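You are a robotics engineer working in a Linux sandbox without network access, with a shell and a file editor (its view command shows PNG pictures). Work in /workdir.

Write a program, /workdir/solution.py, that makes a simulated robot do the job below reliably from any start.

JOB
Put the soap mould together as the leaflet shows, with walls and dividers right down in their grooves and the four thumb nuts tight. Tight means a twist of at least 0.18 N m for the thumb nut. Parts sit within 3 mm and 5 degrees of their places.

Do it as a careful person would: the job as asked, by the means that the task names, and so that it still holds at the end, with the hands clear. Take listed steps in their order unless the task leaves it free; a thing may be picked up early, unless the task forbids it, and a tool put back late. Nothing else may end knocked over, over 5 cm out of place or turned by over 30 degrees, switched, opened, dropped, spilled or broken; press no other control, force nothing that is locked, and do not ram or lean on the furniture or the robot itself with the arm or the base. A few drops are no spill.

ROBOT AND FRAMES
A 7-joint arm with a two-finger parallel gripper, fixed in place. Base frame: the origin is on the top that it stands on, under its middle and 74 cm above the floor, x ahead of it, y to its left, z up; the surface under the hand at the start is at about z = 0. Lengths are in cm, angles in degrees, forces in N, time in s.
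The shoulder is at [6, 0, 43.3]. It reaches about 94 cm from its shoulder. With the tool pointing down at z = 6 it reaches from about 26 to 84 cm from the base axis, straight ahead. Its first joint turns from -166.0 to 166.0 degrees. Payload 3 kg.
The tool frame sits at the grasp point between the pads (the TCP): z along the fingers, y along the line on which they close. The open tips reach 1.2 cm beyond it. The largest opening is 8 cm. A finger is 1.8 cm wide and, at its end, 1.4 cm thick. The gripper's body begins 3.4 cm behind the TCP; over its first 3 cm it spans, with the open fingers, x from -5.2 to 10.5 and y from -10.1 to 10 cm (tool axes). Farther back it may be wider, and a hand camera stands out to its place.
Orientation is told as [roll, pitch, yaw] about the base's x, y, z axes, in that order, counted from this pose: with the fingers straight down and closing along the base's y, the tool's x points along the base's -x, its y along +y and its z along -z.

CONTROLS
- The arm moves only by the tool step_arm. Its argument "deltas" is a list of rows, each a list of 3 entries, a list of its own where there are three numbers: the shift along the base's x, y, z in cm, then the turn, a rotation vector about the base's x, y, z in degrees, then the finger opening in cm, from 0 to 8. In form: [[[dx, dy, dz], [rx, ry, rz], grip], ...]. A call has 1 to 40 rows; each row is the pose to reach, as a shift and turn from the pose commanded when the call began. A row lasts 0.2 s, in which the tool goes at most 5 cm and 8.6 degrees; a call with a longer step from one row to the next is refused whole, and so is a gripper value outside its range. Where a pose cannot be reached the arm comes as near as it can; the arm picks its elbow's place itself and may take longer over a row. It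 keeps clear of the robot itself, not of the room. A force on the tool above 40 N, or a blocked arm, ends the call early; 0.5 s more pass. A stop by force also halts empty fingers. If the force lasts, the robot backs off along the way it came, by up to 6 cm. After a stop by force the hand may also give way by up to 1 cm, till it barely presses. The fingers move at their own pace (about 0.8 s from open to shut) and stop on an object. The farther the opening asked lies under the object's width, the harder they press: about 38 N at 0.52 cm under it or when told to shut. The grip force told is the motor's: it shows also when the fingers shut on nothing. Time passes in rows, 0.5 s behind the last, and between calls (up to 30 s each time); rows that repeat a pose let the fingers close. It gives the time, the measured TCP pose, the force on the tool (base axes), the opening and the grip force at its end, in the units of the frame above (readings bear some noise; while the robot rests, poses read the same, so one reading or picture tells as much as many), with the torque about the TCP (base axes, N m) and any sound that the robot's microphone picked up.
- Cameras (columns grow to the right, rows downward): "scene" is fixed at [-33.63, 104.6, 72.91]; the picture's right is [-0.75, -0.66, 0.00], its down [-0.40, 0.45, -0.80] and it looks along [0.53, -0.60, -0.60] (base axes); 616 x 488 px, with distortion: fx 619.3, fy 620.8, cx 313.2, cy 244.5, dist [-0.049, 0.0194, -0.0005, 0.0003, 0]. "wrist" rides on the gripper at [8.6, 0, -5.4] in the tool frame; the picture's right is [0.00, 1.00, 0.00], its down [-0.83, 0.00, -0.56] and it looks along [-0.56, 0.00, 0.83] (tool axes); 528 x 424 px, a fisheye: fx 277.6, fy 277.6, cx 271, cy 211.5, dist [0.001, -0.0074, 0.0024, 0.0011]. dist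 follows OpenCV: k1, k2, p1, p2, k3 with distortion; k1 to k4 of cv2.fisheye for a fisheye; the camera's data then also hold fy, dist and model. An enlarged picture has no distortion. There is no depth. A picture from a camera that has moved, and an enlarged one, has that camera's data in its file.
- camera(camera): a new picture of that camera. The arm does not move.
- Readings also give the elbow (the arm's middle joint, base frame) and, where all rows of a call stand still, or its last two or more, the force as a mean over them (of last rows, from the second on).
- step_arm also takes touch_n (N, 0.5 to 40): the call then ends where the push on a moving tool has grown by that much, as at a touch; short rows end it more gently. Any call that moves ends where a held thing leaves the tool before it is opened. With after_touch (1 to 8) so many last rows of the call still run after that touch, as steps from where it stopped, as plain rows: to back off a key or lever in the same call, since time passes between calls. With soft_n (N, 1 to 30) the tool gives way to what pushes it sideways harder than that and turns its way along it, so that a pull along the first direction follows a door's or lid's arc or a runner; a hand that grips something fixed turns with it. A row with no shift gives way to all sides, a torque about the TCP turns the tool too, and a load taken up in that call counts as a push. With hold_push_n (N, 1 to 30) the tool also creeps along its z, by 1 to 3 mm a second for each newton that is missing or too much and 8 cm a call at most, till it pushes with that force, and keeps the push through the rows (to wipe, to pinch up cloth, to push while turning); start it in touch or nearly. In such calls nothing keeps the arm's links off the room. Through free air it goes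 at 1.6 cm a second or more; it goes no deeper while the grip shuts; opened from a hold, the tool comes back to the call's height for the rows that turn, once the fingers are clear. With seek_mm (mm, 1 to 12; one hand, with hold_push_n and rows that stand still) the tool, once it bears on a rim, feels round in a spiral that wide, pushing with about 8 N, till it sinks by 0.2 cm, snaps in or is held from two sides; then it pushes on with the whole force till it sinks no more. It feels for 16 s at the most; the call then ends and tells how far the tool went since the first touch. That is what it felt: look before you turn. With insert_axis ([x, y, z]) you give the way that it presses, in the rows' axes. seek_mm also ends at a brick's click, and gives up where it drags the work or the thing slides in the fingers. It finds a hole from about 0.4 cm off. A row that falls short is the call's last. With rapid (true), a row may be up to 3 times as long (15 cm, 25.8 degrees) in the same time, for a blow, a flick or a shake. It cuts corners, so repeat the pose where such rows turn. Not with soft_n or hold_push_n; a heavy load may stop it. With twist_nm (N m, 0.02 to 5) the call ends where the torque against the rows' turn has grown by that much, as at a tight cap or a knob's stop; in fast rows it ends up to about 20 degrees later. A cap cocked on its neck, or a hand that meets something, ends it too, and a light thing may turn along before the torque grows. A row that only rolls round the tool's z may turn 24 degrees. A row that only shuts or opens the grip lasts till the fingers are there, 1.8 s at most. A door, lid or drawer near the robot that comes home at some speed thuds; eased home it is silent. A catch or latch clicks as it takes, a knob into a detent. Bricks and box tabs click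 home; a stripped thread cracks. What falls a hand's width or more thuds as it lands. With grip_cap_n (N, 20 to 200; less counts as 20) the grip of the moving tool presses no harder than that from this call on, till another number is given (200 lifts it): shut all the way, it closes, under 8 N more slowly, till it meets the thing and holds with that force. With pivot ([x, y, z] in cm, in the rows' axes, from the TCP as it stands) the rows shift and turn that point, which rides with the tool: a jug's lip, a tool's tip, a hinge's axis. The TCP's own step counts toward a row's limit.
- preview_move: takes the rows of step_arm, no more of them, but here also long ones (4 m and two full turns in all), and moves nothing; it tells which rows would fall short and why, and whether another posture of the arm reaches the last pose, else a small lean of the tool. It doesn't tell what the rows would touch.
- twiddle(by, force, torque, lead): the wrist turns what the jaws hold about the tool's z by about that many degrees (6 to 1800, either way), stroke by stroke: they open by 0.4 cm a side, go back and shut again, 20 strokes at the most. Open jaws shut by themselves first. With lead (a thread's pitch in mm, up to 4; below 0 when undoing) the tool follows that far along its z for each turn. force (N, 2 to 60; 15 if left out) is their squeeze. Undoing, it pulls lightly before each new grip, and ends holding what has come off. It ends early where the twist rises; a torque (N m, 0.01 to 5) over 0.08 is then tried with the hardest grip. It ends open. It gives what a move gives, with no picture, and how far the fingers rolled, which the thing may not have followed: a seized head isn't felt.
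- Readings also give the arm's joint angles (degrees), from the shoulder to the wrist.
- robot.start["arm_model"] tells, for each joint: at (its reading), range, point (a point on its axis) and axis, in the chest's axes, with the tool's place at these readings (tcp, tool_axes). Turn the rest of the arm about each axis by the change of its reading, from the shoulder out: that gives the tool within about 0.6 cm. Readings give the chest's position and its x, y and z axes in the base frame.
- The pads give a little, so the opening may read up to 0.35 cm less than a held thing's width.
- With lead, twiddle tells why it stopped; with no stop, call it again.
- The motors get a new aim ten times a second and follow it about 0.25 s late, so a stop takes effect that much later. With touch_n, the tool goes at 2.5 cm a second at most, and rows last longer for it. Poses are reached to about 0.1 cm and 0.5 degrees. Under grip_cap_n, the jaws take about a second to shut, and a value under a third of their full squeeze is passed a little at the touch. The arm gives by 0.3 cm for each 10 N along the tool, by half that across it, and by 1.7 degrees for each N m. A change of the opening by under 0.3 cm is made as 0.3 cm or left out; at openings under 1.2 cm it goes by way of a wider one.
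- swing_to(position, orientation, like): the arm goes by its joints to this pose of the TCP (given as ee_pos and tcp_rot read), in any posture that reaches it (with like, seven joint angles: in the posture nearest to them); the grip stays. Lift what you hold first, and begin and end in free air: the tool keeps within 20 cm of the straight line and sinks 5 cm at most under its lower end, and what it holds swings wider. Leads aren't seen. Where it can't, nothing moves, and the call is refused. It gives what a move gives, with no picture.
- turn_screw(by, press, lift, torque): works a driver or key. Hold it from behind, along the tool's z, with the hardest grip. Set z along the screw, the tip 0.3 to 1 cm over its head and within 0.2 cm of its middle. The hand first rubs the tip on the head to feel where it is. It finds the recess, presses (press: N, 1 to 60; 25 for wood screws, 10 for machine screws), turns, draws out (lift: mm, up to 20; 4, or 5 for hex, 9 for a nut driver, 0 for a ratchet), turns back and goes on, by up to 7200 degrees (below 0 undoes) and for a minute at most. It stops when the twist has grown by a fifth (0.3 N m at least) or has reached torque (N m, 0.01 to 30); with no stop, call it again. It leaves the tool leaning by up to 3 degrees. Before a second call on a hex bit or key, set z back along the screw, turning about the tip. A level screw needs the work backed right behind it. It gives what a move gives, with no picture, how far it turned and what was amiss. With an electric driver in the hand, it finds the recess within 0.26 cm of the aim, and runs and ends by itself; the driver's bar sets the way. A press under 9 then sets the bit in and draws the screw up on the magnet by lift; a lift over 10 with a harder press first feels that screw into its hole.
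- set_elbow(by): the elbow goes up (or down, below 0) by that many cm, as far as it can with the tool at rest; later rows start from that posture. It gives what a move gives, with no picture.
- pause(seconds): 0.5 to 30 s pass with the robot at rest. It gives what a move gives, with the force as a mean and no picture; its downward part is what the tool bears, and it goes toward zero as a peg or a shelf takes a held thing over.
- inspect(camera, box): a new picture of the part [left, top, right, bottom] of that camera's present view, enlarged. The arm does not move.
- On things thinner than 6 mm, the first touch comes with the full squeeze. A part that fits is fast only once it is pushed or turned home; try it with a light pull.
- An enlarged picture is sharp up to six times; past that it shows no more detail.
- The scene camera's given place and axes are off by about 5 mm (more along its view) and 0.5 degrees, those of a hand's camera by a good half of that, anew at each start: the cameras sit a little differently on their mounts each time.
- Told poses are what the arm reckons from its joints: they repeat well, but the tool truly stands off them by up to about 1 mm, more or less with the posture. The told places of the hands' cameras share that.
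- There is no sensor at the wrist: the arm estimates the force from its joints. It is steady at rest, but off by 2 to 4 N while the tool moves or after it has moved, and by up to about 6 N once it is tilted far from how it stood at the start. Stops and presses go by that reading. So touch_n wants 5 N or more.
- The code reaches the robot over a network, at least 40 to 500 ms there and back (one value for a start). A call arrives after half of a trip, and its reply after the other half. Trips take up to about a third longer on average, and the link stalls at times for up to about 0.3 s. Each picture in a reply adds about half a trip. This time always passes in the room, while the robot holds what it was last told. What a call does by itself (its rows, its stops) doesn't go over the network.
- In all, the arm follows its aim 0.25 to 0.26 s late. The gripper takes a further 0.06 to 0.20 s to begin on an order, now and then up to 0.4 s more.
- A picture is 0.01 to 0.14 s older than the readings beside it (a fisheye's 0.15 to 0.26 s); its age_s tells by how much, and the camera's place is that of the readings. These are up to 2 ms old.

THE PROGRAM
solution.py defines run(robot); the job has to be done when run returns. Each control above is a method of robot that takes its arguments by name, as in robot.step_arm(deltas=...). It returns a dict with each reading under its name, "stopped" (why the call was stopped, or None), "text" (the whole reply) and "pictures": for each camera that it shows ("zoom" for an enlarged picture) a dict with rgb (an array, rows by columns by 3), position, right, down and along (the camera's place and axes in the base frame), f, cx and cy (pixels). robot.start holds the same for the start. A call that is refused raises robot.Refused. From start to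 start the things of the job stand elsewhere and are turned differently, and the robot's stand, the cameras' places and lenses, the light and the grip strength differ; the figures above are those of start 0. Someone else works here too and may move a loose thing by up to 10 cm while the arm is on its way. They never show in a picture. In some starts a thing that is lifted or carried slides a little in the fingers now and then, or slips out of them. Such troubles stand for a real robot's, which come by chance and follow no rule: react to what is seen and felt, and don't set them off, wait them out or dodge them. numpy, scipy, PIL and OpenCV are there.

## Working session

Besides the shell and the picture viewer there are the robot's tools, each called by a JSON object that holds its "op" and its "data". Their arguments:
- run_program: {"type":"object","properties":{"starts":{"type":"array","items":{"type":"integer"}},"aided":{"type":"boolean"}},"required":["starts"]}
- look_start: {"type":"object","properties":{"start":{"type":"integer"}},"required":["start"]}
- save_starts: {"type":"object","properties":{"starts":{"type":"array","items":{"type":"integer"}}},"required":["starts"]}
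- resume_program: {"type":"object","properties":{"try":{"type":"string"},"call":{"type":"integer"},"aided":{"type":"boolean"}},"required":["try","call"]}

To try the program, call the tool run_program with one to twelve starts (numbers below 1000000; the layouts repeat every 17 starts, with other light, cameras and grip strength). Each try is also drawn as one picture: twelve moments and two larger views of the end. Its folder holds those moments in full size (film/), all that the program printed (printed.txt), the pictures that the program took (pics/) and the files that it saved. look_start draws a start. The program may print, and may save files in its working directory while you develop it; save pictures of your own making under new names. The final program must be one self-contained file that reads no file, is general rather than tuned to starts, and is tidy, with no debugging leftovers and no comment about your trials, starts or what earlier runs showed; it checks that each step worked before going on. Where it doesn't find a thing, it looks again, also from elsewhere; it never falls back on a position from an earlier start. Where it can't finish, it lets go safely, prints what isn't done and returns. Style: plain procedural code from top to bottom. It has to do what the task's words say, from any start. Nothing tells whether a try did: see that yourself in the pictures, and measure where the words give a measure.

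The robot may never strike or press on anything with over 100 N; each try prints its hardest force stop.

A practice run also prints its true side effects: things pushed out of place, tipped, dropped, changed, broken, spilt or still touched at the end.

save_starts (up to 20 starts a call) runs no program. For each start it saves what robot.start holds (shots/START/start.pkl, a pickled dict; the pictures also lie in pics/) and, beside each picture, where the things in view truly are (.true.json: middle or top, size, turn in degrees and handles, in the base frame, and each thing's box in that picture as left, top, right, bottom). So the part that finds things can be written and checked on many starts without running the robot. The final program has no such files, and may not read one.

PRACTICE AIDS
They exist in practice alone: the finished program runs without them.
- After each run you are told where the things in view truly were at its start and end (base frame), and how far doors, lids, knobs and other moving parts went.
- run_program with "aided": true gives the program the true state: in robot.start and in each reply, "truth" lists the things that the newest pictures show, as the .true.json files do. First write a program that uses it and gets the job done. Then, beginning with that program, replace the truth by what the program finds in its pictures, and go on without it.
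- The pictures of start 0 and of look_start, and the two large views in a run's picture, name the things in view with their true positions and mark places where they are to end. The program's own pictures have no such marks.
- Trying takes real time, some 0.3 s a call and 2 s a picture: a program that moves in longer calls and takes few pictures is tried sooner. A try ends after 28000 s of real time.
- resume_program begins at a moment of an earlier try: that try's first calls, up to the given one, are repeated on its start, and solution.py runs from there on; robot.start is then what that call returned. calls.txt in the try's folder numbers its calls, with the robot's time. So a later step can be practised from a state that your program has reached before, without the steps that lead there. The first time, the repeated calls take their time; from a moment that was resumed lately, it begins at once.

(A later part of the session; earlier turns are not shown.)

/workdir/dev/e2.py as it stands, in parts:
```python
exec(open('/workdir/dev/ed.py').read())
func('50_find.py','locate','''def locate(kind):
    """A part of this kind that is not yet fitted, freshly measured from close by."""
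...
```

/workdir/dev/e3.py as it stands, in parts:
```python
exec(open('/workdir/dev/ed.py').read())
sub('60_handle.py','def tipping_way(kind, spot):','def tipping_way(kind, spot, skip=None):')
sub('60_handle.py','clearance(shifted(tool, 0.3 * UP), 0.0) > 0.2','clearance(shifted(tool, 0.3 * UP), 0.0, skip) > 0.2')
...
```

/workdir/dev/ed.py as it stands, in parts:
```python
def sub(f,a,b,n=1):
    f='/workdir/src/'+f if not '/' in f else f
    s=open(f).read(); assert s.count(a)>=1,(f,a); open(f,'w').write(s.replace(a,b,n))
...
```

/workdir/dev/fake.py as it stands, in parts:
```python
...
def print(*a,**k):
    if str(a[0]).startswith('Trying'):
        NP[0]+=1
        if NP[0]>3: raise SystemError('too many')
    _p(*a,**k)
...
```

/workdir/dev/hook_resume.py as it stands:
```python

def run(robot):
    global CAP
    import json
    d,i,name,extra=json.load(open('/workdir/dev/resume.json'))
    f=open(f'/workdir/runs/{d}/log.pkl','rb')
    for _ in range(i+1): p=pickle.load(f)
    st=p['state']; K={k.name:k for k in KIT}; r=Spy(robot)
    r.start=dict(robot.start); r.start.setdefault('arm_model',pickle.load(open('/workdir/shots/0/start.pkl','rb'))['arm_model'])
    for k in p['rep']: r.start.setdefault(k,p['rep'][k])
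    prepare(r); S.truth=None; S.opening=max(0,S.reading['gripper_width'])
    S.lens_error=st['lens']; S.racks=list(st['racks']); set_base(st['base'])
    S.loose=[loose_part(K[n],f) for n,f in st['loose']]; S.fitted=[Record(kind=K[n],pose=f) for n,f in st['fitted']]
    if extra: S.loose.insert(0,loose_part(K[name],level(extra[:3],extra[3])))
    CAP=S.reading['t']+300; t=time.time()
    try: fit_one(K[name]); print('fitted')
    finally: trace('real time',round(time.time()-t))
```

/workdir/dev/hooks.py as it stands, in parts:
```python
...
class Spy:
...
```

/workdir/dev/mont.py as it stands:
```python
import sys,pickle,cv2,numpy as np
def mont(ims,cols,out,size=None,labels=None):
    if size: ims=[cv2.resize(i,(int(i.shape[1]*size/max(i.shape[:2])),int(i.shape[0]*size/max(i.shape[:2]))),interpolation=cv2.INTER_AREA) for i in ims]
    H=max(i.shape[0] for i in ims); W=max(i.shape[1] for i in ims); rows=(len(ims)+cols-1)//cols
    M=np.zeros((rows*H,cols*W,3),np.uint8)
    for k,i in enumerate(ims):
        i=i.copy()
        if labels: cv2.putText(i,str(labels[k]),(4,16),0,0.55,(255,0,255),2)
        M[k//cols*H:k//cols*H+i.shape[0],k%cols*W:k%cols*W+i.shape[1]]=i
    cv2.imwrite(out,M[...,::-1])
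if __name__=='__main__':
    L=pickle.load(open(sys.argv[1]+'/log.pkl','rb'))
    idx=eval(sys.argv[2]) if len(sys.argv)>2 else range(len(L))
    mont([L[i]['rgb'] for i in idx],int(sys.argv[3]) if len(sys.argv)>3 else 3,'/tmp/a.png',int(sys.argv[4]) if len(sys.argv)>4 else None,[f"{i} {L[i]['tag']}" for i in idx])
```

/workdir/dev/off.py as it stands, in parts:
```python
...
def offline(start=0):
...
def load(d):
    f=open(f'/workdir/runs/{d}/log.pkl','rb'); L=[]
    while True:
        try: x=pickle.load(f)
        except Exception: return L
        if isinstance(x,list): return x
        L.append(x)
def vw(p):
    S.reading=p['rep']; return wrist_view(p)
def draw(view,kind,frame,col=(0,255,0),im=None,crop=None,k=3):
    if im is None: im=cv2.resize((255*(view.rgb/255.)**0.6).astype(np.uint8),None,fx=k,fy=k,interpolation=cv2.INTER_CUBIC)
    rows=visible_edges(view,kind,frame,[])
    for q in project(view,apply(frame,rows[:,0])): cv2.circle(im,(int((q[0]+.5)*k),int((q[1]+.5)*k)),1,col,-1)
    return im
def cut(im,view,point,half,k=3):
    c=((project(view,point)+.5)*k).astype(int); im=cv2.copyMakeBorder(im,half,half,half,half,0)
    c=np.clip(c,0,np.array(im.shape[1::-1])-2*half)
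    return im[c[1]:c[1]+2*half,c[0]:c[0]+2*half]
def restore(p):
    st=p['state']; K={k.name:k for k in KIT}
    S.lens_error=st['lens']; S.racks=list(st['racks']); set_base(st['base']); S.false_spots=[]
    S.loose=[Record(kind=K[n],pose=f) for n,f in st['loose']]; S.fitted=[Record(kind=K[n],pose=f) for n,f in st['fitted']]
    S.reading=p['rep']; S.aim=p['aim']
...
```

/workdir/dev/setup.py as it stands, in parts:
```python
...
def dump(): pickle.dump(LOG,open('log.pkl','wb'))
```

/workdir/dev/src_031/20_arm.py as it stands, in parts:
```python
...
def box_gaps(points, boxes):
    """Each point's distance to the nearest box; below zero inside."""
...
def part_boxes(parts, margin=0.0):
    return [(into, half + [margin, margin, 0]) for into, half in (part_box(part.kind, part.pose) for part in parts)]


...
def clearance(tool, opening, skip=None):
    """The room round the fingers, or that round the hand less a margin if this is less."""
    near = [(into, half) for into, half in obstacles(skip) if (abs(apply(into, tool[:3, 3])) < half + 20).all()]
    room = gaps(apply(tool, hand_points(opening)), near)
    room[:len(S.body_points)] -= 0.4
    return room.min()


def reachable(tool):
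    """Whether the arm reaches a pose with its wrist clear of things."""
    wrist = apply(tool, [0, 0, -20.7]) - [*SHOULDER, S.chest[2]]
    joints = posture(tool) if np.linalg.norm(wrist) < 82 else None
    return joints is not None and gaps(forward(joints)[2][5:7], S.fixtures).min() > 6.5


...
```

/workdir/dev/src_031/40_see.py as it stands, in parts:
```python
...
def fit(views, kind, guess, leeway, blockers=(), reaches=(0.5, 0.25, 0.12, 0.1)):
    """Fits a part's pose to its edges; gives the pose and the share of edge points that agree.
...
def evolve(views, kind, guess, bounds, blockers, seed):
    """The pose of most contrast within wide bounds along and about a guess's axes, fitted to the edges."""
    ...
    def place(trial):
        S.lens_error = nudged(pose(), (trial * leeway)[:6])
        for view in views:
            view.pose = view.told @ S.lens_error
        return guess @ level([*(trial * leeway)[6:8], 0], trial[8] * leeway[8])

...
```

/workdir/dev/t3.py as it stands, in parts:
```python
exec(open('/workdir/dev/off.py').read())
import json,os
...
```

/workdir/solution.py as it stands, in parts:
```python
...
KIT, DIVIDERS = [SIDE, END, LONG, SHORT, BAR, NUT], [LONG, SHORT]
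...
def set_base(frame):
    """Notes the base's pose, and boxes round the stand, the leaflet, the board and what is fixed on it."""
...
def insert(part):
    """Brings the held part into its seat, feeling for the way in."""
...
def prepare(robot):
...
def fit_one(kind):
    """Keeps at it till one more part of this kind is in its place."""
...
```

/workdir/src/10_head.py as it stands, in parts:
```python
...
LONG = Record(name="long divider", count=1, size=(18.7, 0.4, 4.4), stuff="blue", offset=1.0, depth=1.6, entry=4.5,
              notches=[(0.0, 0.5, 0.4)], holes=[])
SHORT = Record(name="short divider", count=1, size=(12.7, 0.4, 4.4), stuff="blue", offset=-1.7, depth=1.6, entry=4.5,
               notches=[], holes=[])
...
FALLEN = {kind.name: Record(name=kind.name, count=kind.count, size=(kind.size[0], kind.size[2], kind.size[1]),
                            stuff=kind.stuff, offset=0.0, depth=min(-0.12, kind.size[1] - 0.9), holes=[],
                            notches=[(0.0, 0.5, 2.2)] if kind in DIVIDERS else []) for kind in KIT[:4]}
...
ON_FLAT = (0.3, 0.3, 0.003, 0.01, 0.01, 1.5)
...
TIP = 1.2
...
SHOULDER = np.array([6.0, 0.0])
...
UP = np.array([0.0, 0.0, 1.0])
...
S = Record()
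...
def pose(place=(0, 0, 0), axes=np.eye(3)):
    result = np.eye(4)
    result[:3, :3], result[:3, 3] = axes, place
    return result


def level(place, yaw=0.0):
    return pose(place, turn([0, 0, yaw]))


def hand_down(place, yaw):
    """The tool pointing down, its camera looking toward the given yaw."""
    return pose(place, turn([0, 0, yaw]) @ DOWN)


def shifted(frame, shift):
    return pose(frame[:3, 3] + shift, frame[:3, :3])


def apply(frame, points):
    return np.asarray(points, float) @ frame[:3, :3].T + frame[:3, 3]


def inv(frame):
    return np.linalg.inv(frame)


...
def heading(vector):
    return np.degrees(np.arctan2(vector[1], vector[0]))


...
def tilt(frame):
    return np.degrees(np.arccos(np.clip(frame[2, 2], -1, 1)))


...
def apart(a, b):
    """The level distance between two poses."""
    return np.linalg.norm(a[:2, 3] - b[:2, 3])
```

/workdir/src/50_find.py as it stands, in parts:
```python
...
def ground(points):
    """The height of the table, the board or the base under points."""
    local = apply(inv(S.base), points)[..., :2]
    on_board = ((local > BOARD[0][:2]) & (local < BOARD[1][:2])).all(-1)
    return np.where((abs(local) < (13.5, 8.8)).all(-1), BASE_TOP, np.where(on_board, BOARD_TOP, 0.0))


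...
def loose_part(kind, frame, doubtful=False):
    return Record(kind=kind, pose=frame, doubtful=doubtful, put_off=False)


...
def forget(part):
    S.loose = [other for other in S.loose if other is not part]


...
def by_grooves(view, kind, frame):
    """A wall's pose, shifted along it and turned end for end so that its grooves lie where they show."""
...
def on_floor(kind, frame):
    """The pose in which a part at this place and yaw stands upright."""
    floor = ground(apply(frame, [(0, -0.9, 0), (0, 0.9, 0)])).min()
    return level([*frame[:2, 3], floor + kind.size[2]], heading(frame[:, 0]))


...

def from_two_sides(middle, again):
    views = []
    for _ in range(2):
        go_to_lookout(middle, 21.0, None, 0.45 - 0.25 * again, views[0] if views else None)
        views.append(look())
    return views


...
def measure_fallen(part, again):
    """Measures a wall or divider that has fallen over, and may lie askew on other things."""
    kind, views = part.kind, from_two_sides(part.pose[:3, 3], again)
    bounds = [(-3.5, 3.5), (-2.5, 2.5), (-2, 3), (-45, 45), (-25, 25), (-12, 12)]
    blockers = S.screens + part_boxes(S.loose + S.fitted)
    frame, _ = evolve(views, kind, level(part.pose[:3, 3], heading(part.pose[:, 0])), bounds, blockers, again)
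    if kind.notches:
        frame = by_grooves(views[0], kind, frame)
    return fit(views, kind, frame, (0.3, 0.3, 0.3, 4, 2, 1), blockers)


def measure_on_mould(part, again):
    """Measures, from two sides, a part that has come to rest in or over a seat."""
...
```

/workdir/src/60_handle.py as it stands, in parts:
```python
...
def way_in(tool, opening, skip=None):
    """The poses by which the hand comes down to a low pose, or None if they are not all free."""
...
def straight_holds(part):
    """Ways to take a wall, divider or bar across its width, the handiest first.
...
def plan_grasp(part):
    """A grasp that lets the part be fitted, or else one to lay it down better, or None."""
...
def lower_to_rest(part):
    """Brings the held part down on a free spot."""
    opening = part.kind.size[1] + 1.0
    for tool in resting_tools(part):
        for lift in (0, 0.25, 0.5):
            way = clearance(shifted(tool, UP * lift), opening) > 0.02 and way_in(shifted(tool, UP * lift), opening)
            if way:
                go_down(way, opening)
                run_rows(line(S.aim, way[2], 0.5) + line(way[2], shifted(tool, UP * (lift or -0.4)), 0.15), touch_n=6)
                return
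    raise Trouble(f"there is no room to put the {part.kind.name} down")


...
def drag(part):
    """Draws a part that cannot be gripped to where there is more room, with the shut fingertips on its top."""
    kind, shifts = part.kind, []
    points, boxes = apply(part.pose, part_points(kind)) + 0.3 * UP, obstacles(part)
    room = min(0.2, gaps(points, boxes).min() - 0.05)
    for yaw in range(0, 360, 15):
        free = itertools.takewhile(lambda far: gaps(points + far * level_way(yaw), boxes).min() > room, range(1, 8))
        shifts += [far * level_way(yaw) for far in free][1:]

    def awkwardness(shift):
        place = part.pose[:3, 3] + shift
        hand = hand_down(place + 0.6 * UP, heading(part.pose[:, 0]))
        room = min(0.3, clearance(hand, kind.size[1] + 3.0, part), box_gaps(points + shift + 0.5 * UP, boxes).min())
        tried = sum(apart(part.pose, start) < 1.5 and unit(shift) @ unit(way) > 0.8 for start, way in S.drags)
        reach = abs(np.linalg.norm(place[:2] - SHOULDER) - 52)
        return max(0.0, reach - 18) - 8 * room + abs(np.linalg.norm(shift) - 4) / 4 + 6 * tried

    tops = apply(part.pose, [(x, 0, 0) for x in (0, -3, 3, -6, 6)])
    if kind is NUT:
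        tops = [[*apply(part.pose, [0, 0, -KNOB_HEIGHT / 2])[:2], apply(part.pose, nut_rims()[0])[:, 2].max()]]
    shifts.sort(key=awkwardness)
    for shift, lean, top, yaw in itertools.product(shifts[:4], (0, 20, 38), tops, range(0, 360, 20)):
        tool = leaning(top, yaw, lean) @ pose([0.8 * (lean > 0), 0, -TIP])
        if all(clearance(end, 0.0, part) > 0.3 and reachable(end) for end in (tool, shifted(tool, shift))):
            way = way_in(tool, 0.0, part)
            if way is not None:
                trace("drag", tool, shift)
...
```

```bash
cd /workdir; cat > dev/t_flat.py <<'E'
exec(open('/workdir/dev/off.py').read())
offline(0)
ims=[]
for d,kind in (('032_start8',LONG),('032_start9',SHORT),('032_start11',SHORT),('032_start2',SHORT),('032_start16',LONG)):
    L=load(d); idx=[i for i,p in enumerate(L) if p['tag']=='from_two_sides']
    pairs=[(i,i+1) for i in idx if i+1 in idx and (idx.index(i)%2==0)]
    k=FALLEN[kind.name]
    for a,b in pairs[-8::3]:
        restore(L[b]); views=[vw(L[a]),vw(L[b])]
        t=[t for t in L[b]['truth'] or [] if t['name']==kind.name]
        if not t: continue
        t=t[0]
        blockers=S.screens+part_boxes(S.loose+S.fitted)
        guess=level(np.array(t['centre'])+[0,0,.2],t['yaw'])
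        fr,q=evolve(views,k,guess,[(-3.5,3.5),(-2.5,2.5),(-2,3),(-45,45),(-25,25),(-12,12)],blockers,0)
        fr=by_grooves(views[0],k,fr); fr,q=fit(views,k,fr,(0.3,0.3,0.3,4,2,1),blockers)
        fl=level([*fr[:2,3],ground(fr[:3,3])+.4],heading(fr[:,0])); fl,q2=fit(views,k,fl,ON_FLAT,blockers)
        t0=time.time(); g=plan_grasp(loose_part(k,fl)) if q2>.6 else None
        print(d,b,t['centre'],t['yaw'],t['tilt'],'| free',fr[:3,3],round(tilt(fr),1),round(q,2),'| flat',fl[:3,3],round(q2,2),g is not None,round(time.time()-t0,1))
    v=views[0]; ims.append(cut(draw(v,k,fr),v,fr[:3,3],220))
    v=views[1]; ims.append(cut(draw(v,k,fr),v,fr[:3,3],220))
im=np.vstack([np.hstack(ims[0::2]),np.hstack(ims[1::2])]); cv2.imwrite('/workdir/dev/o.png',im[...,::-1])
E
python3 dev/t_flat.py
```

```text
032_start8 77 [38.3, 54.0, 1.4] 3.0 90 | free [38.38 53.89  1.71] 6.9 0.82 | flat [38.37 53.96  1.6 ] 0.79 True 4.2
032_start8 83 [35.5, 56.9, 1.4] 3.0 90 | free [35.59 56.82  1.68] 6.6 0.77 | flat [35.6 56.9  1.6] 0.79 True 5.0
032_start8 89 [34.9, 56.6, 1.4] 4.0 90 | free [34.93 56.53  1.72] 6.8 0.81 | flat [34.94 56.61  1.6 ] 0.81 False 4.0
032_start9 90 [34.8, 21.0, 1.4] 0.0 90 | free [34.91 21.06  1.73] 6.1 0.81 | flat [34.9  20.98  1.6 ] 0.84 False 4.2
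032_start9 96 [36.9, 20.3, 1.4] 0.0 90 | free [36.92 20.38  1.73] 6.4 0.78 | flat [36.91 20.27  1.6 ] 0.81 False 4.6
032_start9 102 [37.4, 21.6, 1.4] 0.0 90 | free [37.5  21.61  1.74] 6.9 0.88 | flat [37.49 21.55  1.6 ] 0.8 False 4.6
032_start11 94 [38.2, 17.1, 1.4] 0.0 90 | free [38.22 17.15  1.73] 6.3 0.86 | flat [38.22 17.09  1.6 ] 0.8 False 4.9
032_start11 100 [37.7, 16.9, 1.4] 0.0 90 | free [37.77 16.91  1.76] 6.8 0.9 | flat [37.77 16.86  1.6 ] 0.85 False 4.6
032_start11 106 [36.7, 15.3, 1.4] 0.0 90 | free [36.69 15.2   1.54] 1.5 0.84 | flat [36.67 15.21  1.6 ] 0.85 False 5.0
032_start2 114 [35.9, 15.1, 2.9] 0.0 42 | free [35.95 15.37  3.1 ] 49.4 0.88 | flat [35.93 15.58  1.6 ] 0.39 False 0.0
032_start2 120 [35.9, 15.1, 2.9] 0.0 42 | free [35.91 15.37  3.04] 49.2 0.91 | flat [35.89 15.57  1.6 ] 0.42 False 0.0
032_start2 126 [35.9, 15.1, 2.9] 0.0 42 | free [35.92 15.37  3.07] 49.2 0.92 | flat [35.9  15.26  1.6 ] 0.38 False 0.0
032_start16 69 [34.0, 69.6, 2.2] 0.0 66 | free [34.03 69.55  2.39] 25.7 0.92 | flat [34.04 69.8   1.6 ] 0.43 False 0.0
032_start16 75 [34.1, 69.6, 2.2] 0.0 66 | free [34.06 69.54  2.39] 26.0 0.92 | flat [34.08 69.81  1.6 ] 0.46 False 0.0
032_start16 81 [34.1, 69.6, 2.2] 0.0 66 | free [34.06 69.53  2.37] 26.2 0.93 | flat [34.06 69.8   1.6 ] 0.5 False 0.0
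```

View /workdir/dev/o.png

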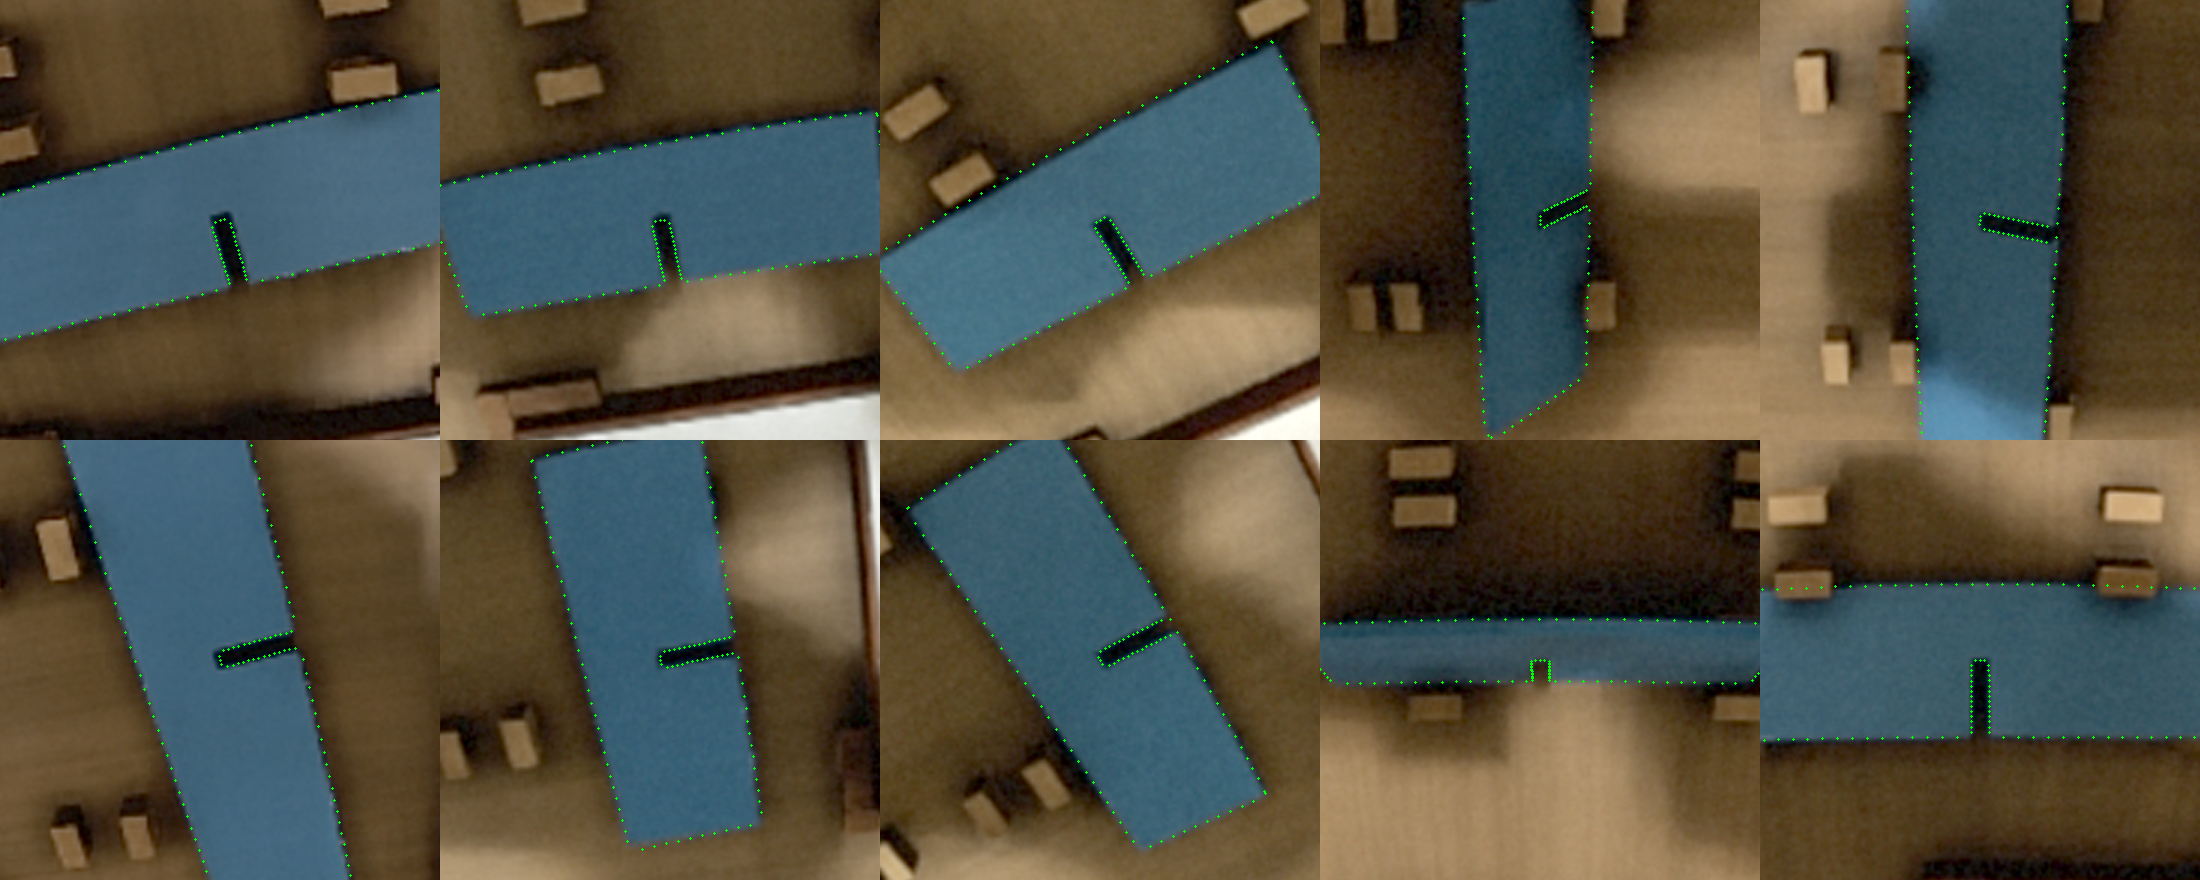

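```bash
cd /workdir; cp -r src dev/src_032; cat > dev/e1.py <<'E'
exec(open('/workdir/dev/ed.py').read())
sub('50_find.py','''    return fit(views, kind, frame, (0.3, 0.3, 0.3, 4, 2, 1), blockers)


def measure_on_mould''','''    frame, quality = fit(views, kind, frame, (0.3, 0.3, 0.3, 4, 2, 1), blockers)
    flat = fit(views, kind, on_floor(kind, frame), ON_FLAT, blockers)
    return flat if tilt(frame) < 9 and flat[1] > quality - 0.12 else (frame, quality)


def measure_on_mould''')
sub('60_handle.py','''.min() > room, range(1, 8))''','''.min() > room, range(1, 14))''')
sub('60_handle.py','''        hand = hand_down(place + 0.6 * UP, heading(part.pose[:, 0]))
''','''        hand = hand_down(place + UP * max(0.6, TIP + 0.3 - kind.size[2]), heading(part.pose[:, 0]))
''')
sub('60_handle.py','''    for tool in resting_tools(part):
        for lift in (0, 0.25, 0.5):
''','''    for lifts in ((0, 0.25, 0.5), (0.9, 1.4)):
        for tool, lift in ((tool, lift) for tool in resting_tools(part) for lift in lifts):
''')
E
cat dev/ed.py; python3 dev/e1.py
cat > dev/t_flat2.py <<'E'
exec(open('/workdir/dev/off.py').read())
offline(0)
class Stop(Exception): pass
def trace(*a):
    if a[0]=='drag': S.sh=a[2]; raise Stop
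for d,kind in (('032_start8',LONG),('032_start9',SHORT),('032_start11',SHORT),('032_start2',SHORT),('032_start16',LONG)):
    L=load(d); idx=[i for i,p in enumerate(L) if p['tag']=='from_two_sides']
    pairs=[(i,i+1) for i in idx if i+1 in idx and (idx.index(i)%2==0)]
    k=FALLEN[kind.name]
    for a,b in pairs[-8::3]:
        restore(L[b]); views=[vw(L[a]),vw(L[b])]
        t=[t for t in L[b]['truth'] or [] if t['name']==kind.name][0]
        from_two_sides=lambda *x:views
        p=loose_part(k,level(np.array(t['centre'])+[0,0,.2],t['yaw']))
        p.pose,q=measure_fallen(p,False); S.loose.append(p); S.drags=[]; out=[]
        for n in range(3):
            g=plan_grasp(p)
            out.append((apply(inv(S.base),p.pose[:3,3])[:2].round(1),g is not None))
            if g is not None: break
            try: drag(p)
            except Stop: S.drags.append((p.pose,S.sh)); p.pose=shifted(p.pose,S.sh)
            except Trouble as e: out.append(str(e)); break
        print(d,b,round(tilt(p.pose),1),round(q,2),*out)
    print('   racks',[apply(inv(S.base),inv(r[0])[:3,3])[:2].round(1).tolist() for r in S.racks], [(x.kind.name,apply(inv(S.base),x.pose[:3,3])[:2].round().tolist()) for x in S.loose])
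E
python3 dev/t_flat2.py
```

```text
def sub(f,a,b,n=1):
    f='/workdir/src/'+f if not '/' in f else f
    s=open(f).read(); assert s.count(a)>=1,(f,a); open(f,'w').write(s.replace(a,b,n))
def func(f,name,text):
    import re
    f='/workdir/src/'+f; s=open(f).read(); i=s.index(f'def {name}(')
    m=re.search(r'\n\n\n(?=\S)',s[i:]); j=i+m.start() if m else len(s.rstrip('\n'))
    open(f,'w').write(s[:i]+text.strip('\n')+s[j:])
032_start8 77 0.0 0.79 (array([-17.9,   3.7]), True)
032_start8 83 0.0 0.79 (array([-20.8,   1. ]), True)
032_start8 89 0.0 0.81 (array([-20.6,   0.3]), False) (array([-17.2, -12.3]), True)
   racks [[25.1, -4.6], [25.1, 4.4], [-24.8, 4.3], [-24.8, -4.7], [-30.4, -7.1], [-30.4, 6.9], [30.4, -4.6], [30.4, 4.4]] [('short divider', [30.0, -0.0]), ('clamp bar', [46.0, -2.0]), ('clamp bar', [-43.0, 4.0]), ('thumb nut', [-1.0, -20.0]), ('thumb nut', [5.0, -25.0]), ('thumb nut', [10.0, -21.0]), ('thumb nut', [-7.0, -12.0]), ('long divider', [-17.0, -12.0])]
032_start9 90 0.0 0.84 (array([20. ,  0.3]), False) (array([21. ,  2.1]), False) (array([21. , -0.9]), False)
032_start9 96 0.0 0.81 (array([20.7,  2.3]), False) (array([20.7, -0.7]), False) (array([20.7,  2.3]), False)
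032_start9 102 0.0 0.8 (array([19.4,  2.9]), False) (array([20.9,  0.3]), False) (array([20.9,  2.3]), False)
   racks [[25.0, -4.6], [25.0, 4.4], [-25.1, 4.3], [-25.1, -4.7], [-30.6, -7.1], [-30.6, 6.9], [30.6, -4.3], [30.6, 4.7]] [('clamp bar', [-37.0, 2.0]), ('thumb nut', [8.0, -21.0]), ('thumb nut', [-6.0, -16.0]), ('thumb nut', [11.0, -16.0]), ('thumb nut', [-2.0, -19.0]), ('clamp bar', [49.0, 1.0]), ('short divider', [21.0, -1.0])]
032_start11 94 0.0 0.8 (array([18.9,  3.7]), False) (array([21. ,  1.6]), True)
032_start11 100 0.0 0.85 (array([19.1,  3.3]), False) (array([20.8,  2.3]), False) (array([20.8,  0.3]), False)
032_start11 106 0.0 0.85 (array([20.8,  2.2]), False) (array([20.8,  0.2]), False) (array([20.8,  2.2]), False)
   racks [[25.1, -4.4], [25.1, 4.6], [-25.0, 4.5], [-25.0, -4.5], [-30.5, -7.1], [-30.5, 6.9], [30.3, -4.5], [30.3, 4.5]] [('clamp bar', [46.0, 3.0]), ('clamp bar', [-39.0, -5.0]), ('thumb nut', [-16.0, -18.0]), ('thumb nut', [8.0, -21.0]), ('thumb nut', [-4.0, -17.0]), ('thumb nut', [10.0, -14.0]), ('short divider', [19.0, 3.0])]
032_start2 114 49.4 0.88 (array([25.7,  1.4]), False) (array([21.9,  2.4]), False) (array([21.1, -0.5]), False)
032_start2 120 49.2 0.91 (array([25.7,  1.3]), False) (array([21.9,  2.4]), False) (array([21.1, -0.5]), False)
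032_start2 126 49.2 0.92 (array([25.7,  1.3]), False) (array([21.9,  2.4]), False) (array([21.1, -0.5]), False)
   racks [[25.1, -4.7], [25.2, 4.3], [-25.0, 4.4], [-25.0, -4.6], [-30.6, -7.0], [-30.5, 7.0], [30.4, -4.6], [30.5, 4.4]] [('clamp bar', [-36.0, -6.0]), ('thumb nut', [13.0, -22.0]), ('thumb nut', [-5.0, -22.0]), ('thumb nut', [-7.0, -17.0]), ('thumb nut', [1.0, -20.0]), ('clamp bar', [46.0, 2.0]), ('short divider', [23.0, 3.0])]
032_start16 69 25.7 0.92 (array([-28.5,  -0.4]), False) (array([-29. ,  -2.3]), False) (array([-29. , -10.3]), False)
032_start16 75 26.0 0.92 (array([-28.5,  -0.4]), False) (array([-29. ,  -2.3]), False) (array([-29. , -10.3]), False)
032_start16 81 26.2 0.93 (array([-28.5,  -0.4]), False) (array([-29. ,  -2.3]), False) (array([-29. , -10.3]), False)
   racks [[25.1, -4.4], [25.1, 4.6], [-25.0, 4.5], [-25.0, -4.5], [-30.5, -7.0], [-30.5, 7.0], [30.4, -4.5], [30.3, 4.5]] [('short divider', [30.0, -0.0]), ('clamp bar', [39.0, -2.0]), ('clamp bar', [-38.0, -7.0]), ('thumb nut', [7.0, -24.0]), ('thumb nut', [-13.0, -22.0]), ('thumb nut', [-6.0, -22.0]), ('thumb nut', [14.0, -23.0]), ('long divider', [-29.0, -14.0])]
```

```bash
cd /workdir; cat > dev/e2.py <<'E'
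exec(open('/workdir/dev/ed.py').read())
sub('60_handle.py','''max(0.0, reach - 18) - 8 * room + abs(np.linalg.norm(shift) - 4) / 4 + 6 * tried''','''max(0.0, reach - 18) - 12 * room + abs(np.linalg.norm(shift) - 4) / 8 + 6 * tried''')
E
python3 dev/e2.py; python3 dev/t_flat2.py | grep -v racks
```

```text
032_start8 77 0.0 0.79 (array([-17.9,   3.7]), True)
032_start8 83 0.0 0.79 (array([-20.8,   1. ]), True)
032_start8 89 0.0 0.81 (array([-20.6,   0.3]), False) (array([-17.2, -12.3]), True)
032_start9 90 0.0 0.84 (array([20. ,  0.3]), False) (array([21. ,  2.1]), False) (array([21. , -0.9]), False)
032_start9 96 0.0 0.81 (array([20.7,  2.3]), False) (array([20.7, -0.7]), False) (array([20.7,  2.3]), False)
032_start9 102 0.0 0.8 (array([19.4,  2.9]), False) (array([20.9,  0.3]), False) (array([20.9,  2.3]), False)
032_start11 94 0.0 0.8 (array([18.9,  3.7]), False) (array([21. ,  1.6]), True)
032_start11 100 0.0 0.85 (array([19.1,  3.3]), False) (array([20.8,  2.3]), False) (array([20.8,  0.3]), False)
032_start11 106 0.0 0.85 (array([20.8,  2.2]), False) (array([20.8,  0.2]), False) (array([20.8,  2.2]), False)
032_start2 114 49.4 0.88 (array([25.7,  1.4]), False) (array([21.9,  2.4]), False) (array([21.1, -0.5]), False)
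032_start2 120 49.2 0.91 (array([25.7,  1.3]), False) (array([21.9,  2.4]), False) (array([21.1, -0.5]), False)
032_start2 126 49.2 0.92 (array([25.7,  1.3]), False) (array([21.9,  2.4]), False) (array([21.1, -0.5]), False)
032_start16 69 25.7 0.92 (array([-28.5,  -0.4]), False) (array([-29. ,  -2.3]), False) (array([-29. , -15.3]), True)
032_start16 75 26.0 0.92 (array([-28.5,  -0.4]), False) (array([-29. ,  -2.3]), False) (array([-29. , -15.3]), True)
032_start16 81 26.2 0.93 (array([-28.5,  -0.4]), False) (array([-29. ,  -2.3]), False) (array([-29. , -15.3]), True)
```

```bash
cd /workdir; cat > dev/t_flat3.py <<'E'
exec(open('/workdir/dev/off.py').read())
offline(0)
L=load('032_start9'); restore(L[96]); k=FALLEN[SHORT.name]
for u,v in ((21,-0.9),(21,2.1),(20.7,2.3),(21.5,0),(21,-8),(21,-12)):
    p=loose_part(k,S.base@level((u,v,-1.6),90)); S.loose.append(p)
    hs=list(itertools.islice(straight_holds(p),6))
    hand=hand_down(p.pose[:3,3]+UP*1.1,heading(p.pose[:,0]))
    print(u,v,p.pose[:3,3],len(hs),[way_in(t,o,p) is not None for t,o,_ in hs],[ (round(clearance(h,7.4,p),2),round(clearance(h,5.5,p),2),reachable(h)) for h in (hand,hand@level((0,0,0),180))])
    forget(p)
E
python3 dev/t_flat3.py
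```

```text
21 -0.9 [33.68 19.96  1.6 ] 6 [False, False, False, False, False, False] [(0.17, 0.17, True), (0.17, 0.17, True)]
21 2.1 [36.68 19.96  1.6 ] 6 [False, False, False, False, False, False] [(0.16, 0.16, True), (0.16, 0.16, True)]
20.7 2.3 [36.88 20.26  1.6 ] 0 [] [(-0.14, -0.14, True), (-0.14, -0.14, True)]
21.5 0 [34.58 19.46  1.6 ] 6 [True, True, True, True, True, True] [(0.3, 0.3, True), (0.3, 0.3, True)]
21 -8 [26.58 19.97  1.6 ] 6 [True, True, True, True, True, True] [(-1.14, -1.14, True), (-1.14, -1.14, True)]
21 -12 [22.58 19.98  1.6 ] 6 [True, True, True, True, True, True] [(-1.62, -1.62, True), (0.3, 0.3, True)]
```

```bash
cd /workdir; cat > dev/e3.py <<'E'
exec(open('/workdir/dev/ed.py').read())
sub('60_handle.py','''- 12 * room + abs''','''- 8 * room + abs''')
sub('60_handle.py','''        hand = hand_down(place + UP * max(0.6, TIP + 0.3 - kind.size[2]), heading(part.pose[:, 0]))
        room = min(0.3, clearance(hand, kind.size[1] + 3.0, part), box_gaps(points + shift + 0.5 * UP, boxes).min())
''','''        hand = hand_down(place + UP * max(0.6, TIP + 0.6 - kind.size[2]), heading(part.pose[:, 0]))
        room = max(clearance(hand @ level((0, 0, 0), side), kind.size[1] + 3.0, part) for side in (0, 180))
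        room = min(0.5, room, box_gaps(points + shift + 0.5 * UP, boxes).min())
''')
E
python3 dev/e3.py; python3 dev/t_flat2.py | grep -v racks
```

```text
032_start8 77 0.0 0.79 (array([-17.9,   3.7]), True)
032_start8 83 0.0 0.79 (array([-20.8,   1. ]), True)
032_start8 89 0.0 0.81 (array([-20.6,   0.3]), False) (array([-17.2, -12.3]), True)
032_start9 90 0.0 0.84 (array([20. ,  0.3]), False) (array([21. ,  2.1]), False) (array([21. , -0.9]), False)
032_start9 96 0.0 0.81 (array([20.7,  2.3]), False) (array([20.7, -0.7]), False) (array([20.7,  2.3]), False)
032_start9 102 0.0 0.8 (array([19.4,  2.9]), False) (array([20.9,  0.3]), False) (array([20.9,  2.3]), False)
032_start11 94 0.0 0.8 (array([18.9,  3.7]), False) (array([21. ,  1.6]), True)
032_start11 100 0.0 0.85 (array([19.1,  3.3]), False) (array([20.8,  2.3]), False) (array([20.8,  0.3]), False)
032_start11 106 0.0 0.85 (array([20.8,  2.2]), False) (array([20.8,  0.2]), False) (array([20.8,  2.2]), False)
032_start2 114 49.4 0.88 (array([25.7,  1.4]), False) (array([21.9,  2.4]), False) (array([21.9, -0.6]), False)
032_start2 120 49.2 0.91 (array([25.7,  1.3]), False) (array([21.9,  2.4]), False) (array([21.9, -0.6]), False)
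032_start2 126 49.2 0.92 (array([25.7,  1.3]), False) (array([21.9,  2.4]), False) (array([21.8, -0.6]), False)
032_start16 69 25.7 0.92 (array([-28.5,  -0.4]), False) (array([-28.5, -13.4]), True)
032_start16 75 26.0 0.92 (array([-28.5,  -0.4]), False) (array([-28.5, -13.4]), True)
032_start16 81 26.2 0.93 (array([-28.5,  -0.4]), False) (array([-28.5, -13.4]), True)
```

```bash
cd /workdir; cat > dev/e4.py <<'E'
exec(open('/workdir/dev/ed.py').read())
sub('60_handle.py','''        reach = abs(np.linalg.norm(place[:2] - SHOULDER) - 52)
''','''        tried += sum(apart(hand, start) < 3.2 for start, _ in S.drags)
        reach = abs(np.linalg.norm(place[:2] - SHOULDER) - 52)
''')
E
python3 dev/e4.py; sed -i 's/for n in range(3)/for n in range(5)/' dev/t_flat2.py; python3 dev/t_flat2.py | grep -v racks | sed 's/array//g'
```

```text
032_start8 77 0.0 0.79 (([-17.9,   3.7]), True)
032_start8 83 0.0 0.79 (([-20.8,   1. ]), True)
032_start8 89 0.0 0.81 (([-20.6,   0.3]), False) (([-17.2, -12.3]), True)
032_start9 90 0.0 0.84 (([20. ,  0.3]), False) (([21. ,  2.1]), False) (([21. , -2.9]), False) (([ 18.7, -11.6]), True)
032_start9 96 0.0 0.81 (([20.7,  2.3]), False) (([20.7, -0.7]), False) (([ 17.6, -12.3]), True)
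032_start9 102 0.0 0.8 (([19.4,  2.9]), False) (([20.9,  0.3]), False) (([20.9, -1.7]), False) (([ 18.3, -11.4]), True)
032_start11 94 0.0 0.8 (([18.9,  3.7]), False) (([21. ,  1.6]), True)
032_start11 100 0.0 0.85 (([19.1,  3.3]), False) (([20.8,  2.3]), False) (([20.8,  0.3]), False) (([20.8, -1.7]), False) (([ 18.3, -11.4]), True)
032_start11 106 0.0 0.85 (([20.8,  2.2]), False) (([20.8,  0.2]), False) (([20.8, -1.8]), False) (([ 18.2, -11.5]), True)
032_start2 114 49.4 0.88 (([25.7,  1.4]), False) (([21.9,  2.4]), False) (([21.9, -0.6]), False) (([21.3, -2.5]), False) (([23.7,  6.2]), False)
032_start2 120 49.2 0.91 (([25.7,  1.3]), False) (([21.9,  2.4]), False) (([21.9, -0.6]), False) (([21.3, -2.6]), False) (([23.7,  6.1]), False)
032_start2 126 49.2 0.92 (([25.7,  1.3]), False) (([21.9,  2.4]), False) (([21.8, -0.6]), False) (([21.3, -2.6]), False) (([23.7,  6.1]), False)
032_start16 69 25.7 0.92 (([-28.5,  -0.4]), False) (([-28.5, -13.4]), True)
032_start16 75 26.0 0.92 (([-28.5,  -0.4]), False) (([-28.5, -13.4]), True)
032_start16 81 26.2 0.93 (([-28.5,  -0.4]), False) (([-28.5, -13.4]), True)
```

```bash
cd /workdir; cat rs.sh mk.sh; ls dev/*.py | tr '\n' ' '; grep -n -i "swing_to\|camera" runs/032_start16/calls.txt | sed -n '120,135p' | cut -c1-150; head -5 runs/032_start16/calls.txt | cut -c1-200
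```

```text
#!/bin/bash
echo "$1" > dev/resume.json; cat src/*.py dev/hooks.py dev/hook_resume.py > solution.py
#!/bin/bash
cd /workdir; cat src/*.py dev/hooks.py > solution.py; python3 -m py_compile solution.py && wc -l solution.py
dev/b1.py dev/base.py dev/collect.py dev/e1.py dev/e10.py dev/e2.py dev/e3.py dev/e4.py dev/e5.py dev/e6.py dev/e7.py dev/e8.py dev/e9.py dev/ed.py dev/fake.py dev/final.py dev/g1.py dev/hook_drop.py dev/hook_resume.py dev/hook_topple.py dev/hook_x.py dev/hooks.py dev/hooks_base.py dev/mont.py dev/n1.py dev/n2.py dev/n3.py dev/off.py dev/p1.py dev/p2.py dev/scene.py dev/setup.py dev/t1.py dev/t2.py dev/t3.py dev/t4.py dev/t5.py dev/t6.py dev/t7.py dev/t8.py dev/t_flat.py dev/t_flat2.py dev/t_flat3.py dev/truth.py dev/w1.py 352:352 737.5 s swing_to
354:354 739.2 s camera
356:356 749.4 s swing_to
364:364 765.5 s camera
365:365 769.0 s swing_to
367:367 770.7 s camera
369:369 781.1 s swing_to
377:377 797.0 s camera
378:378 800.5 s swing_to
380:380 802.2 s camera
382:382 811.3 s swing_to
390:390 826.9 s camera
391:391 830.4 s swing_to
393:393 832.2 s camera
395:395 841.7 s swing_to
403:403 857.9 s camera
1 1.2 s step_arm
2 2.6 s pause
3 3.0 s camera
4 4.7 s camera
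5 7.3 s swing_to
```

```bash
cd /workdir; cat dev/hook_resume.py; cat dev/resume.json; for s in 0 2 8 9 11 16; do echo $s $(grep -E "DROPPED" runs/032_start$s/trace.txt | tail -1 | cut -c1-60); done; grep -n -E " (55[0-9]|56[0-9]|57[0-9]|58[0-9]|59[0-9])\.[0-9] s camera" runs/032_start0/calls.txt
```

```text
def run(robot):
    global CAP
    import json
    d,i,name,extra=json.load(open('/workdir/dev/resume.json'))
    f=open(f'/workdir/runs/{d}/log.pkl','rb')
    for _ in range(i+1): p=pickle.load(f)
    st=p['state']; K={k.name:k for k in KIT}; r=Spy(robot)
    r.start=dict(robot.start); r.start.setdefault('arm_model',pickle.load(open('/workdir/shots/0/start.pkl','rb'))['arm_model'])
    for k in p['rep']: r.start.setdefault(k,p['rep'][k])
    prepare(r); S.truth=None; S.opening=max(0,S.reading['gripper_width'])
    S.lens_error=st['lens']; S.racks=list(st['racks']); set_base(st['base'])
    S.loose=[loose_part(K[n],f) for n,f in st['loose']]; S.fitted=[Record(kind=K[n],pose=f) for n,f in st['fitted']]
    if extra: S.loose.insert(0,loose_part(K[name],level(extra[:3],extra[3])))
    CAP=S.reading['t']+300; t=time.time()
    try: fit_one(K[name]); print('fitted')
    finally: trace('real time',round(time.time()-t))
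["024_start63",54,"short divider",[36.2,5.5,5.6,0]]
0 551 #65 DROPPED short divider [([37.1, 8.8, 2.2], -36.0, 69)
2 944 #90 DROPPED short divider [([35.9, 15.0, 3.0], 0.0, 50)]
8 377 #53 DROPPED long divider [([38.2, 57.8, 2.1], 5.0, 109)]
9 538 #68 DROPPED short divider [([32.5, 19.4, 2.0], 0.0, 73)]
11 468 #65 DROPPED short divider [([33.7, 14.3, 2.0], 0.0, 72)]
16 349 #43 DROPPED long divider [([34.0, 69.6, 2.2], 0.0, 66)]
312:312 552.9 s camera
315:315 555.7 s camera
318:318 559.2 s camera
321:321 563.3 s camera
324:324 568.2 s camera
334:334 591.9 s camera
337:337 596.5 s camera
```

```bash
cd /workdir; cat > dev/e5.py <<'E'
exec(open('/workdir/dev/ed.py').read())
sub('60_handle.py','''    tops = apply(part.pose, [(x, 0, 0) for x in (0, -3, 3, -6, 6)])
''','''    slope = np.tan(np.radians(min(55.0, tilt(part.pose))))
    tops = apply(part.pose, [(x, 0, 0) for x in (0, -3, 3, -6, 6)]) + 1.2 * slope * UP
''')
E
python3 dev/e5.py
cat > dev/hook_resume.py <<'E'

def run(robot):
    global CAP
    import json
    d,i,name,extra,_=min(json.load(open('/workdir/dev/resume.json')),key=lambda c:abs(c[4]-robot.start['t']))
    f=open(f'/workdir/runs/{d}/log.pkl','rb')
    for _ in range(i+1): p=pickle.load(f)
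    st=p['state']; K={k.name:k for k in KIT}; r=Spy(robot)
    r.start=dict(robot.start); r.start.setdefault('arm_model',pickle.load(open('/workdir/shots/0/start.pkl','rb'))['arm_model'])
    for k in p['rep']: r.start.setdefault(k,p['rep'][k])
    prepare(r); S.truth=None; S.opening=max(0,S.reading['gripper_width'])
    S.lens_error=st['lens']; S.racks=list(st['racks']); set_base(st['base'])
    S.loose=[loose_part(K[n],f) for n,f in st['loose']]; S.fitted=[Record(kind=K[n],pose=f) for n,f in st['fitted']]
    if extra: S.loose.insert(0,loose_part(K[name],level(extra[:3],extra[3])))
    CAP=S.reading['t']+900; t=time.time()
    try: fit_one(K[name]); print('fitted')
    except (Trouble,SystemError) as e: print('failed',e)
    finally: trace('real time',round(time.time()-t))
E
python3 - <<'E'
import re,json
cfg=[]
for s in (0,2,8,9,11,16):
    l=[l for l in open(f'/workdir/runs/032_start{s}/trace.txt') if 'DROPPED' in l][-1]
    m=re.match(r'(\d+) #(\d+) DROPPED (\w+ \w+) \[\(\[([\d.]+), ([\d.]+), [\d.]+\], (-?[\d.]+)',l); t=int(m[1])
    calls=[x.split() for x in open(f'/workdir/runs/032_start{s}/calls.txt')]
    c=[x for x in calls if x[-1]=='camera' and float(x[1])>t-.6][0]
    cfg.append([f'032_start{s}',int(m[2]),m[3],[float(m[4]),float(m[5]),5.6,float(m[6])],float(c[1])]); print(s,c)
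json.dump(cfg,open('/workdir/dev/resume.json','w'))
E
cat src/*.py dev/hooks.py dev/hook_resume.py > solution.py
```

```text
0 ['312', '552.9', 's', 'camera']
2 ['444', '945.7', 's', 'camera']
8 ['224', '378.8', 's', 'camera']
9 ['302', '539.8', 's', 'camera']
11 ['307', '468.9', 's', 'camera']
16 ['186', '350.8', 's', 'camera']
```

{"op": "resume_program", "data": {"try": "032_start16", "call": 186, "aided": true}}

```text
start 16: the program ran to its end; ended at 550 s after 86 calls; force stops 0; side effects: none; picture: runs/033_start16/film.png
truly, at the start (base frame, cm): side wall middle [33.5, 60.0, 3.5], turned -180.0 degrees; end wall middle [34.5, 66.0, 3.5], turned -180.0 degrees; clamp bar middle [27.6, 79.5, 1.8], turned -92.0 degrees; side wall middle [33.5, 22.0, 3.5], turned 0.0 degrees; end wall middle [34.5, 16.0, 3.5], turned 0.0 degrees; clamp bar middle [32.0, 1.6, 1.8], turned 60.0 degrees; long divider middle [34.5, 71.5, 3.4], turned 0.0 degrees; short divider middle [34.5, 10.5, 3.4], turned 0.0 degrees; thumb nut middle [11.6, 53.2, 1.2], turned 92.0 degrees; thumb nut middle [11.6, 47.7, 1.2], turned -103.0 degrees; thumb nut middle [9.0, 33.8, 1.2], turned 97.0 degrees; thumb nut middle [11.6, 26.8, 1.2], turned 164.0 degrees; mould base middle [34.5, 41.0, 5.4], turned -90.0 degrees; mould work board middle [31.5, 41.0, 1.2], turned -90.0 degrees; soap mould leaflet middle [58.7, 39.8, 13.3], turned -90.0 degrees
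truly, at the end (base frame, cm): side wall middle [27.7, 41.1, 5.5], turned -90.0 degrees; end wall middle [34.4, 50.7, 5.5], turned -180.0 degrees; clamp bar middle [27.6, 79.5, 1.8], turned -92.0 degrees; side wall middle [41.3, 41.1, 5.5], turned 90.0 degrees; end wall middle [34.6, 31.5, 5.5], turned 0.0 degrees; clamp bar middle [32.0, 1.6, 1.8], turned 60.0 degrees; long divider middle [34.6, 41.1, 5.4], turned 91.0 degrees; short divider middle [34.5, 10.5, 3.4], turned 0.0 degrees; thumb nut middle [11.6, 53.2, 1.2], turned 92.0 degrees; thumb nut middle [11.6, 47.7, 1.2], turned -103.0 degrees; thumb nut middle [9.0, 33.8, 1.2], turned 97.0 degrees; thumb nut middle [11.6, 26.8, 1.2], turned 164.0 degrees; mould base middle [34.5, 41.0, 5.4], turned -90.0 degrees; mould work board middle [31.5, 41.0, 1.2], turned -90.0 degrees; soap mould leaflet middle [58.7, 39.8, 13.3], turned -90.0 degrees
fitted
```

{"op": "resume_program", "data": {"try": "032_start0", "call": 312, "aided": true}}

```text
start 0: the program ran to its end; ended at 879 s after 165 calls; force stops 0; side effects: none; picture: runs/034_start0/film.png
truly, at the start (base frame, cm): side wall middle [33.5, 60.0, 3.5], turned -180.0 degrees; end wall middle [34.5, 66.0, 3.5], turned -180.0 degrees; clamp bar middle [29.3, 78.0, 1.8], turned -69.0 degrees; side wall middle [33.5, 22.0, 3.5], turned 0.0 degrees; end wall middle [34.5, 16.0, 3.5], turned 0.0 degrees; clamp bar middle [39.0, -2.8, 1.4], turned 19.0 degrees; long divider middle [34.5, 71.5, 3.4], turned 0.0 degrees; short divider middle [34.5, 10.5, 3.4], turned 0.0 degrees; thumb nut middle [12.9, 56.8, 1.2], turned -50.0 degrees; thumb nut middle [9.7, 42.3, 1.2], turned -34.0 degrees; thumb nut middle [10.3,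 35.1, 1.2], turned -129.0 degrees; thumb nut middle [9.7, 30.0, 1.2], turned -67.0 degrees; soap mould leaflet middle [59.2, 39.8, 13.3], turned -90.0 degrees; mould base middle [34.5, 41.0, 5.4], turned -90.0 degrees; mould work board middle [31.5, 41.0, 1.2], turned -90.0 degrees
truly, at the end (base frame, cm): side wall middle [27.6, 41.0, 5.5], turned -90.0 degrees; end wall middle [34.5, 50.6, 5.5], turned 180.0 degrees; clamp bar middle [29.3, 78.0, 1.8], turned -69.0 degrees; side wall middle [41.3, 41.0, 5.5], turned 90.0 degrees; end wall middle [34.4, 31.4, 5.5], turned 0.0 degrees; clamp bar middle [38.7, -2.9, 1.4], turned 21.0 degrees; long divider middle [34.4, 41.0, 5.4], turned 90.0 degrees; short divider middle [34.4, 41.0, 5.4], turned 0.0 degrees; thumb nut middle [12.9, 56.8, 1.2], turned -50.0 degrees; thumb nut middle [9.7, 42.3, 1.2], turned -34.0 degrees; thumb nut middle [10.3, 35.1, 1.2], turned -129.0 degrees; thumb nut middle [9.7, 30.0, 1.2], turned -67.0 degrees; mould base middle [34.4, 41.0, 5.4], turned -90.0 degrees; mould work board middle [31.4, 41.0, 1.2], turned -90.0 degrees; soap mould leaflet middle [59.2, 39.8, 13.3], turned -90.0 degrees
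fitted
```

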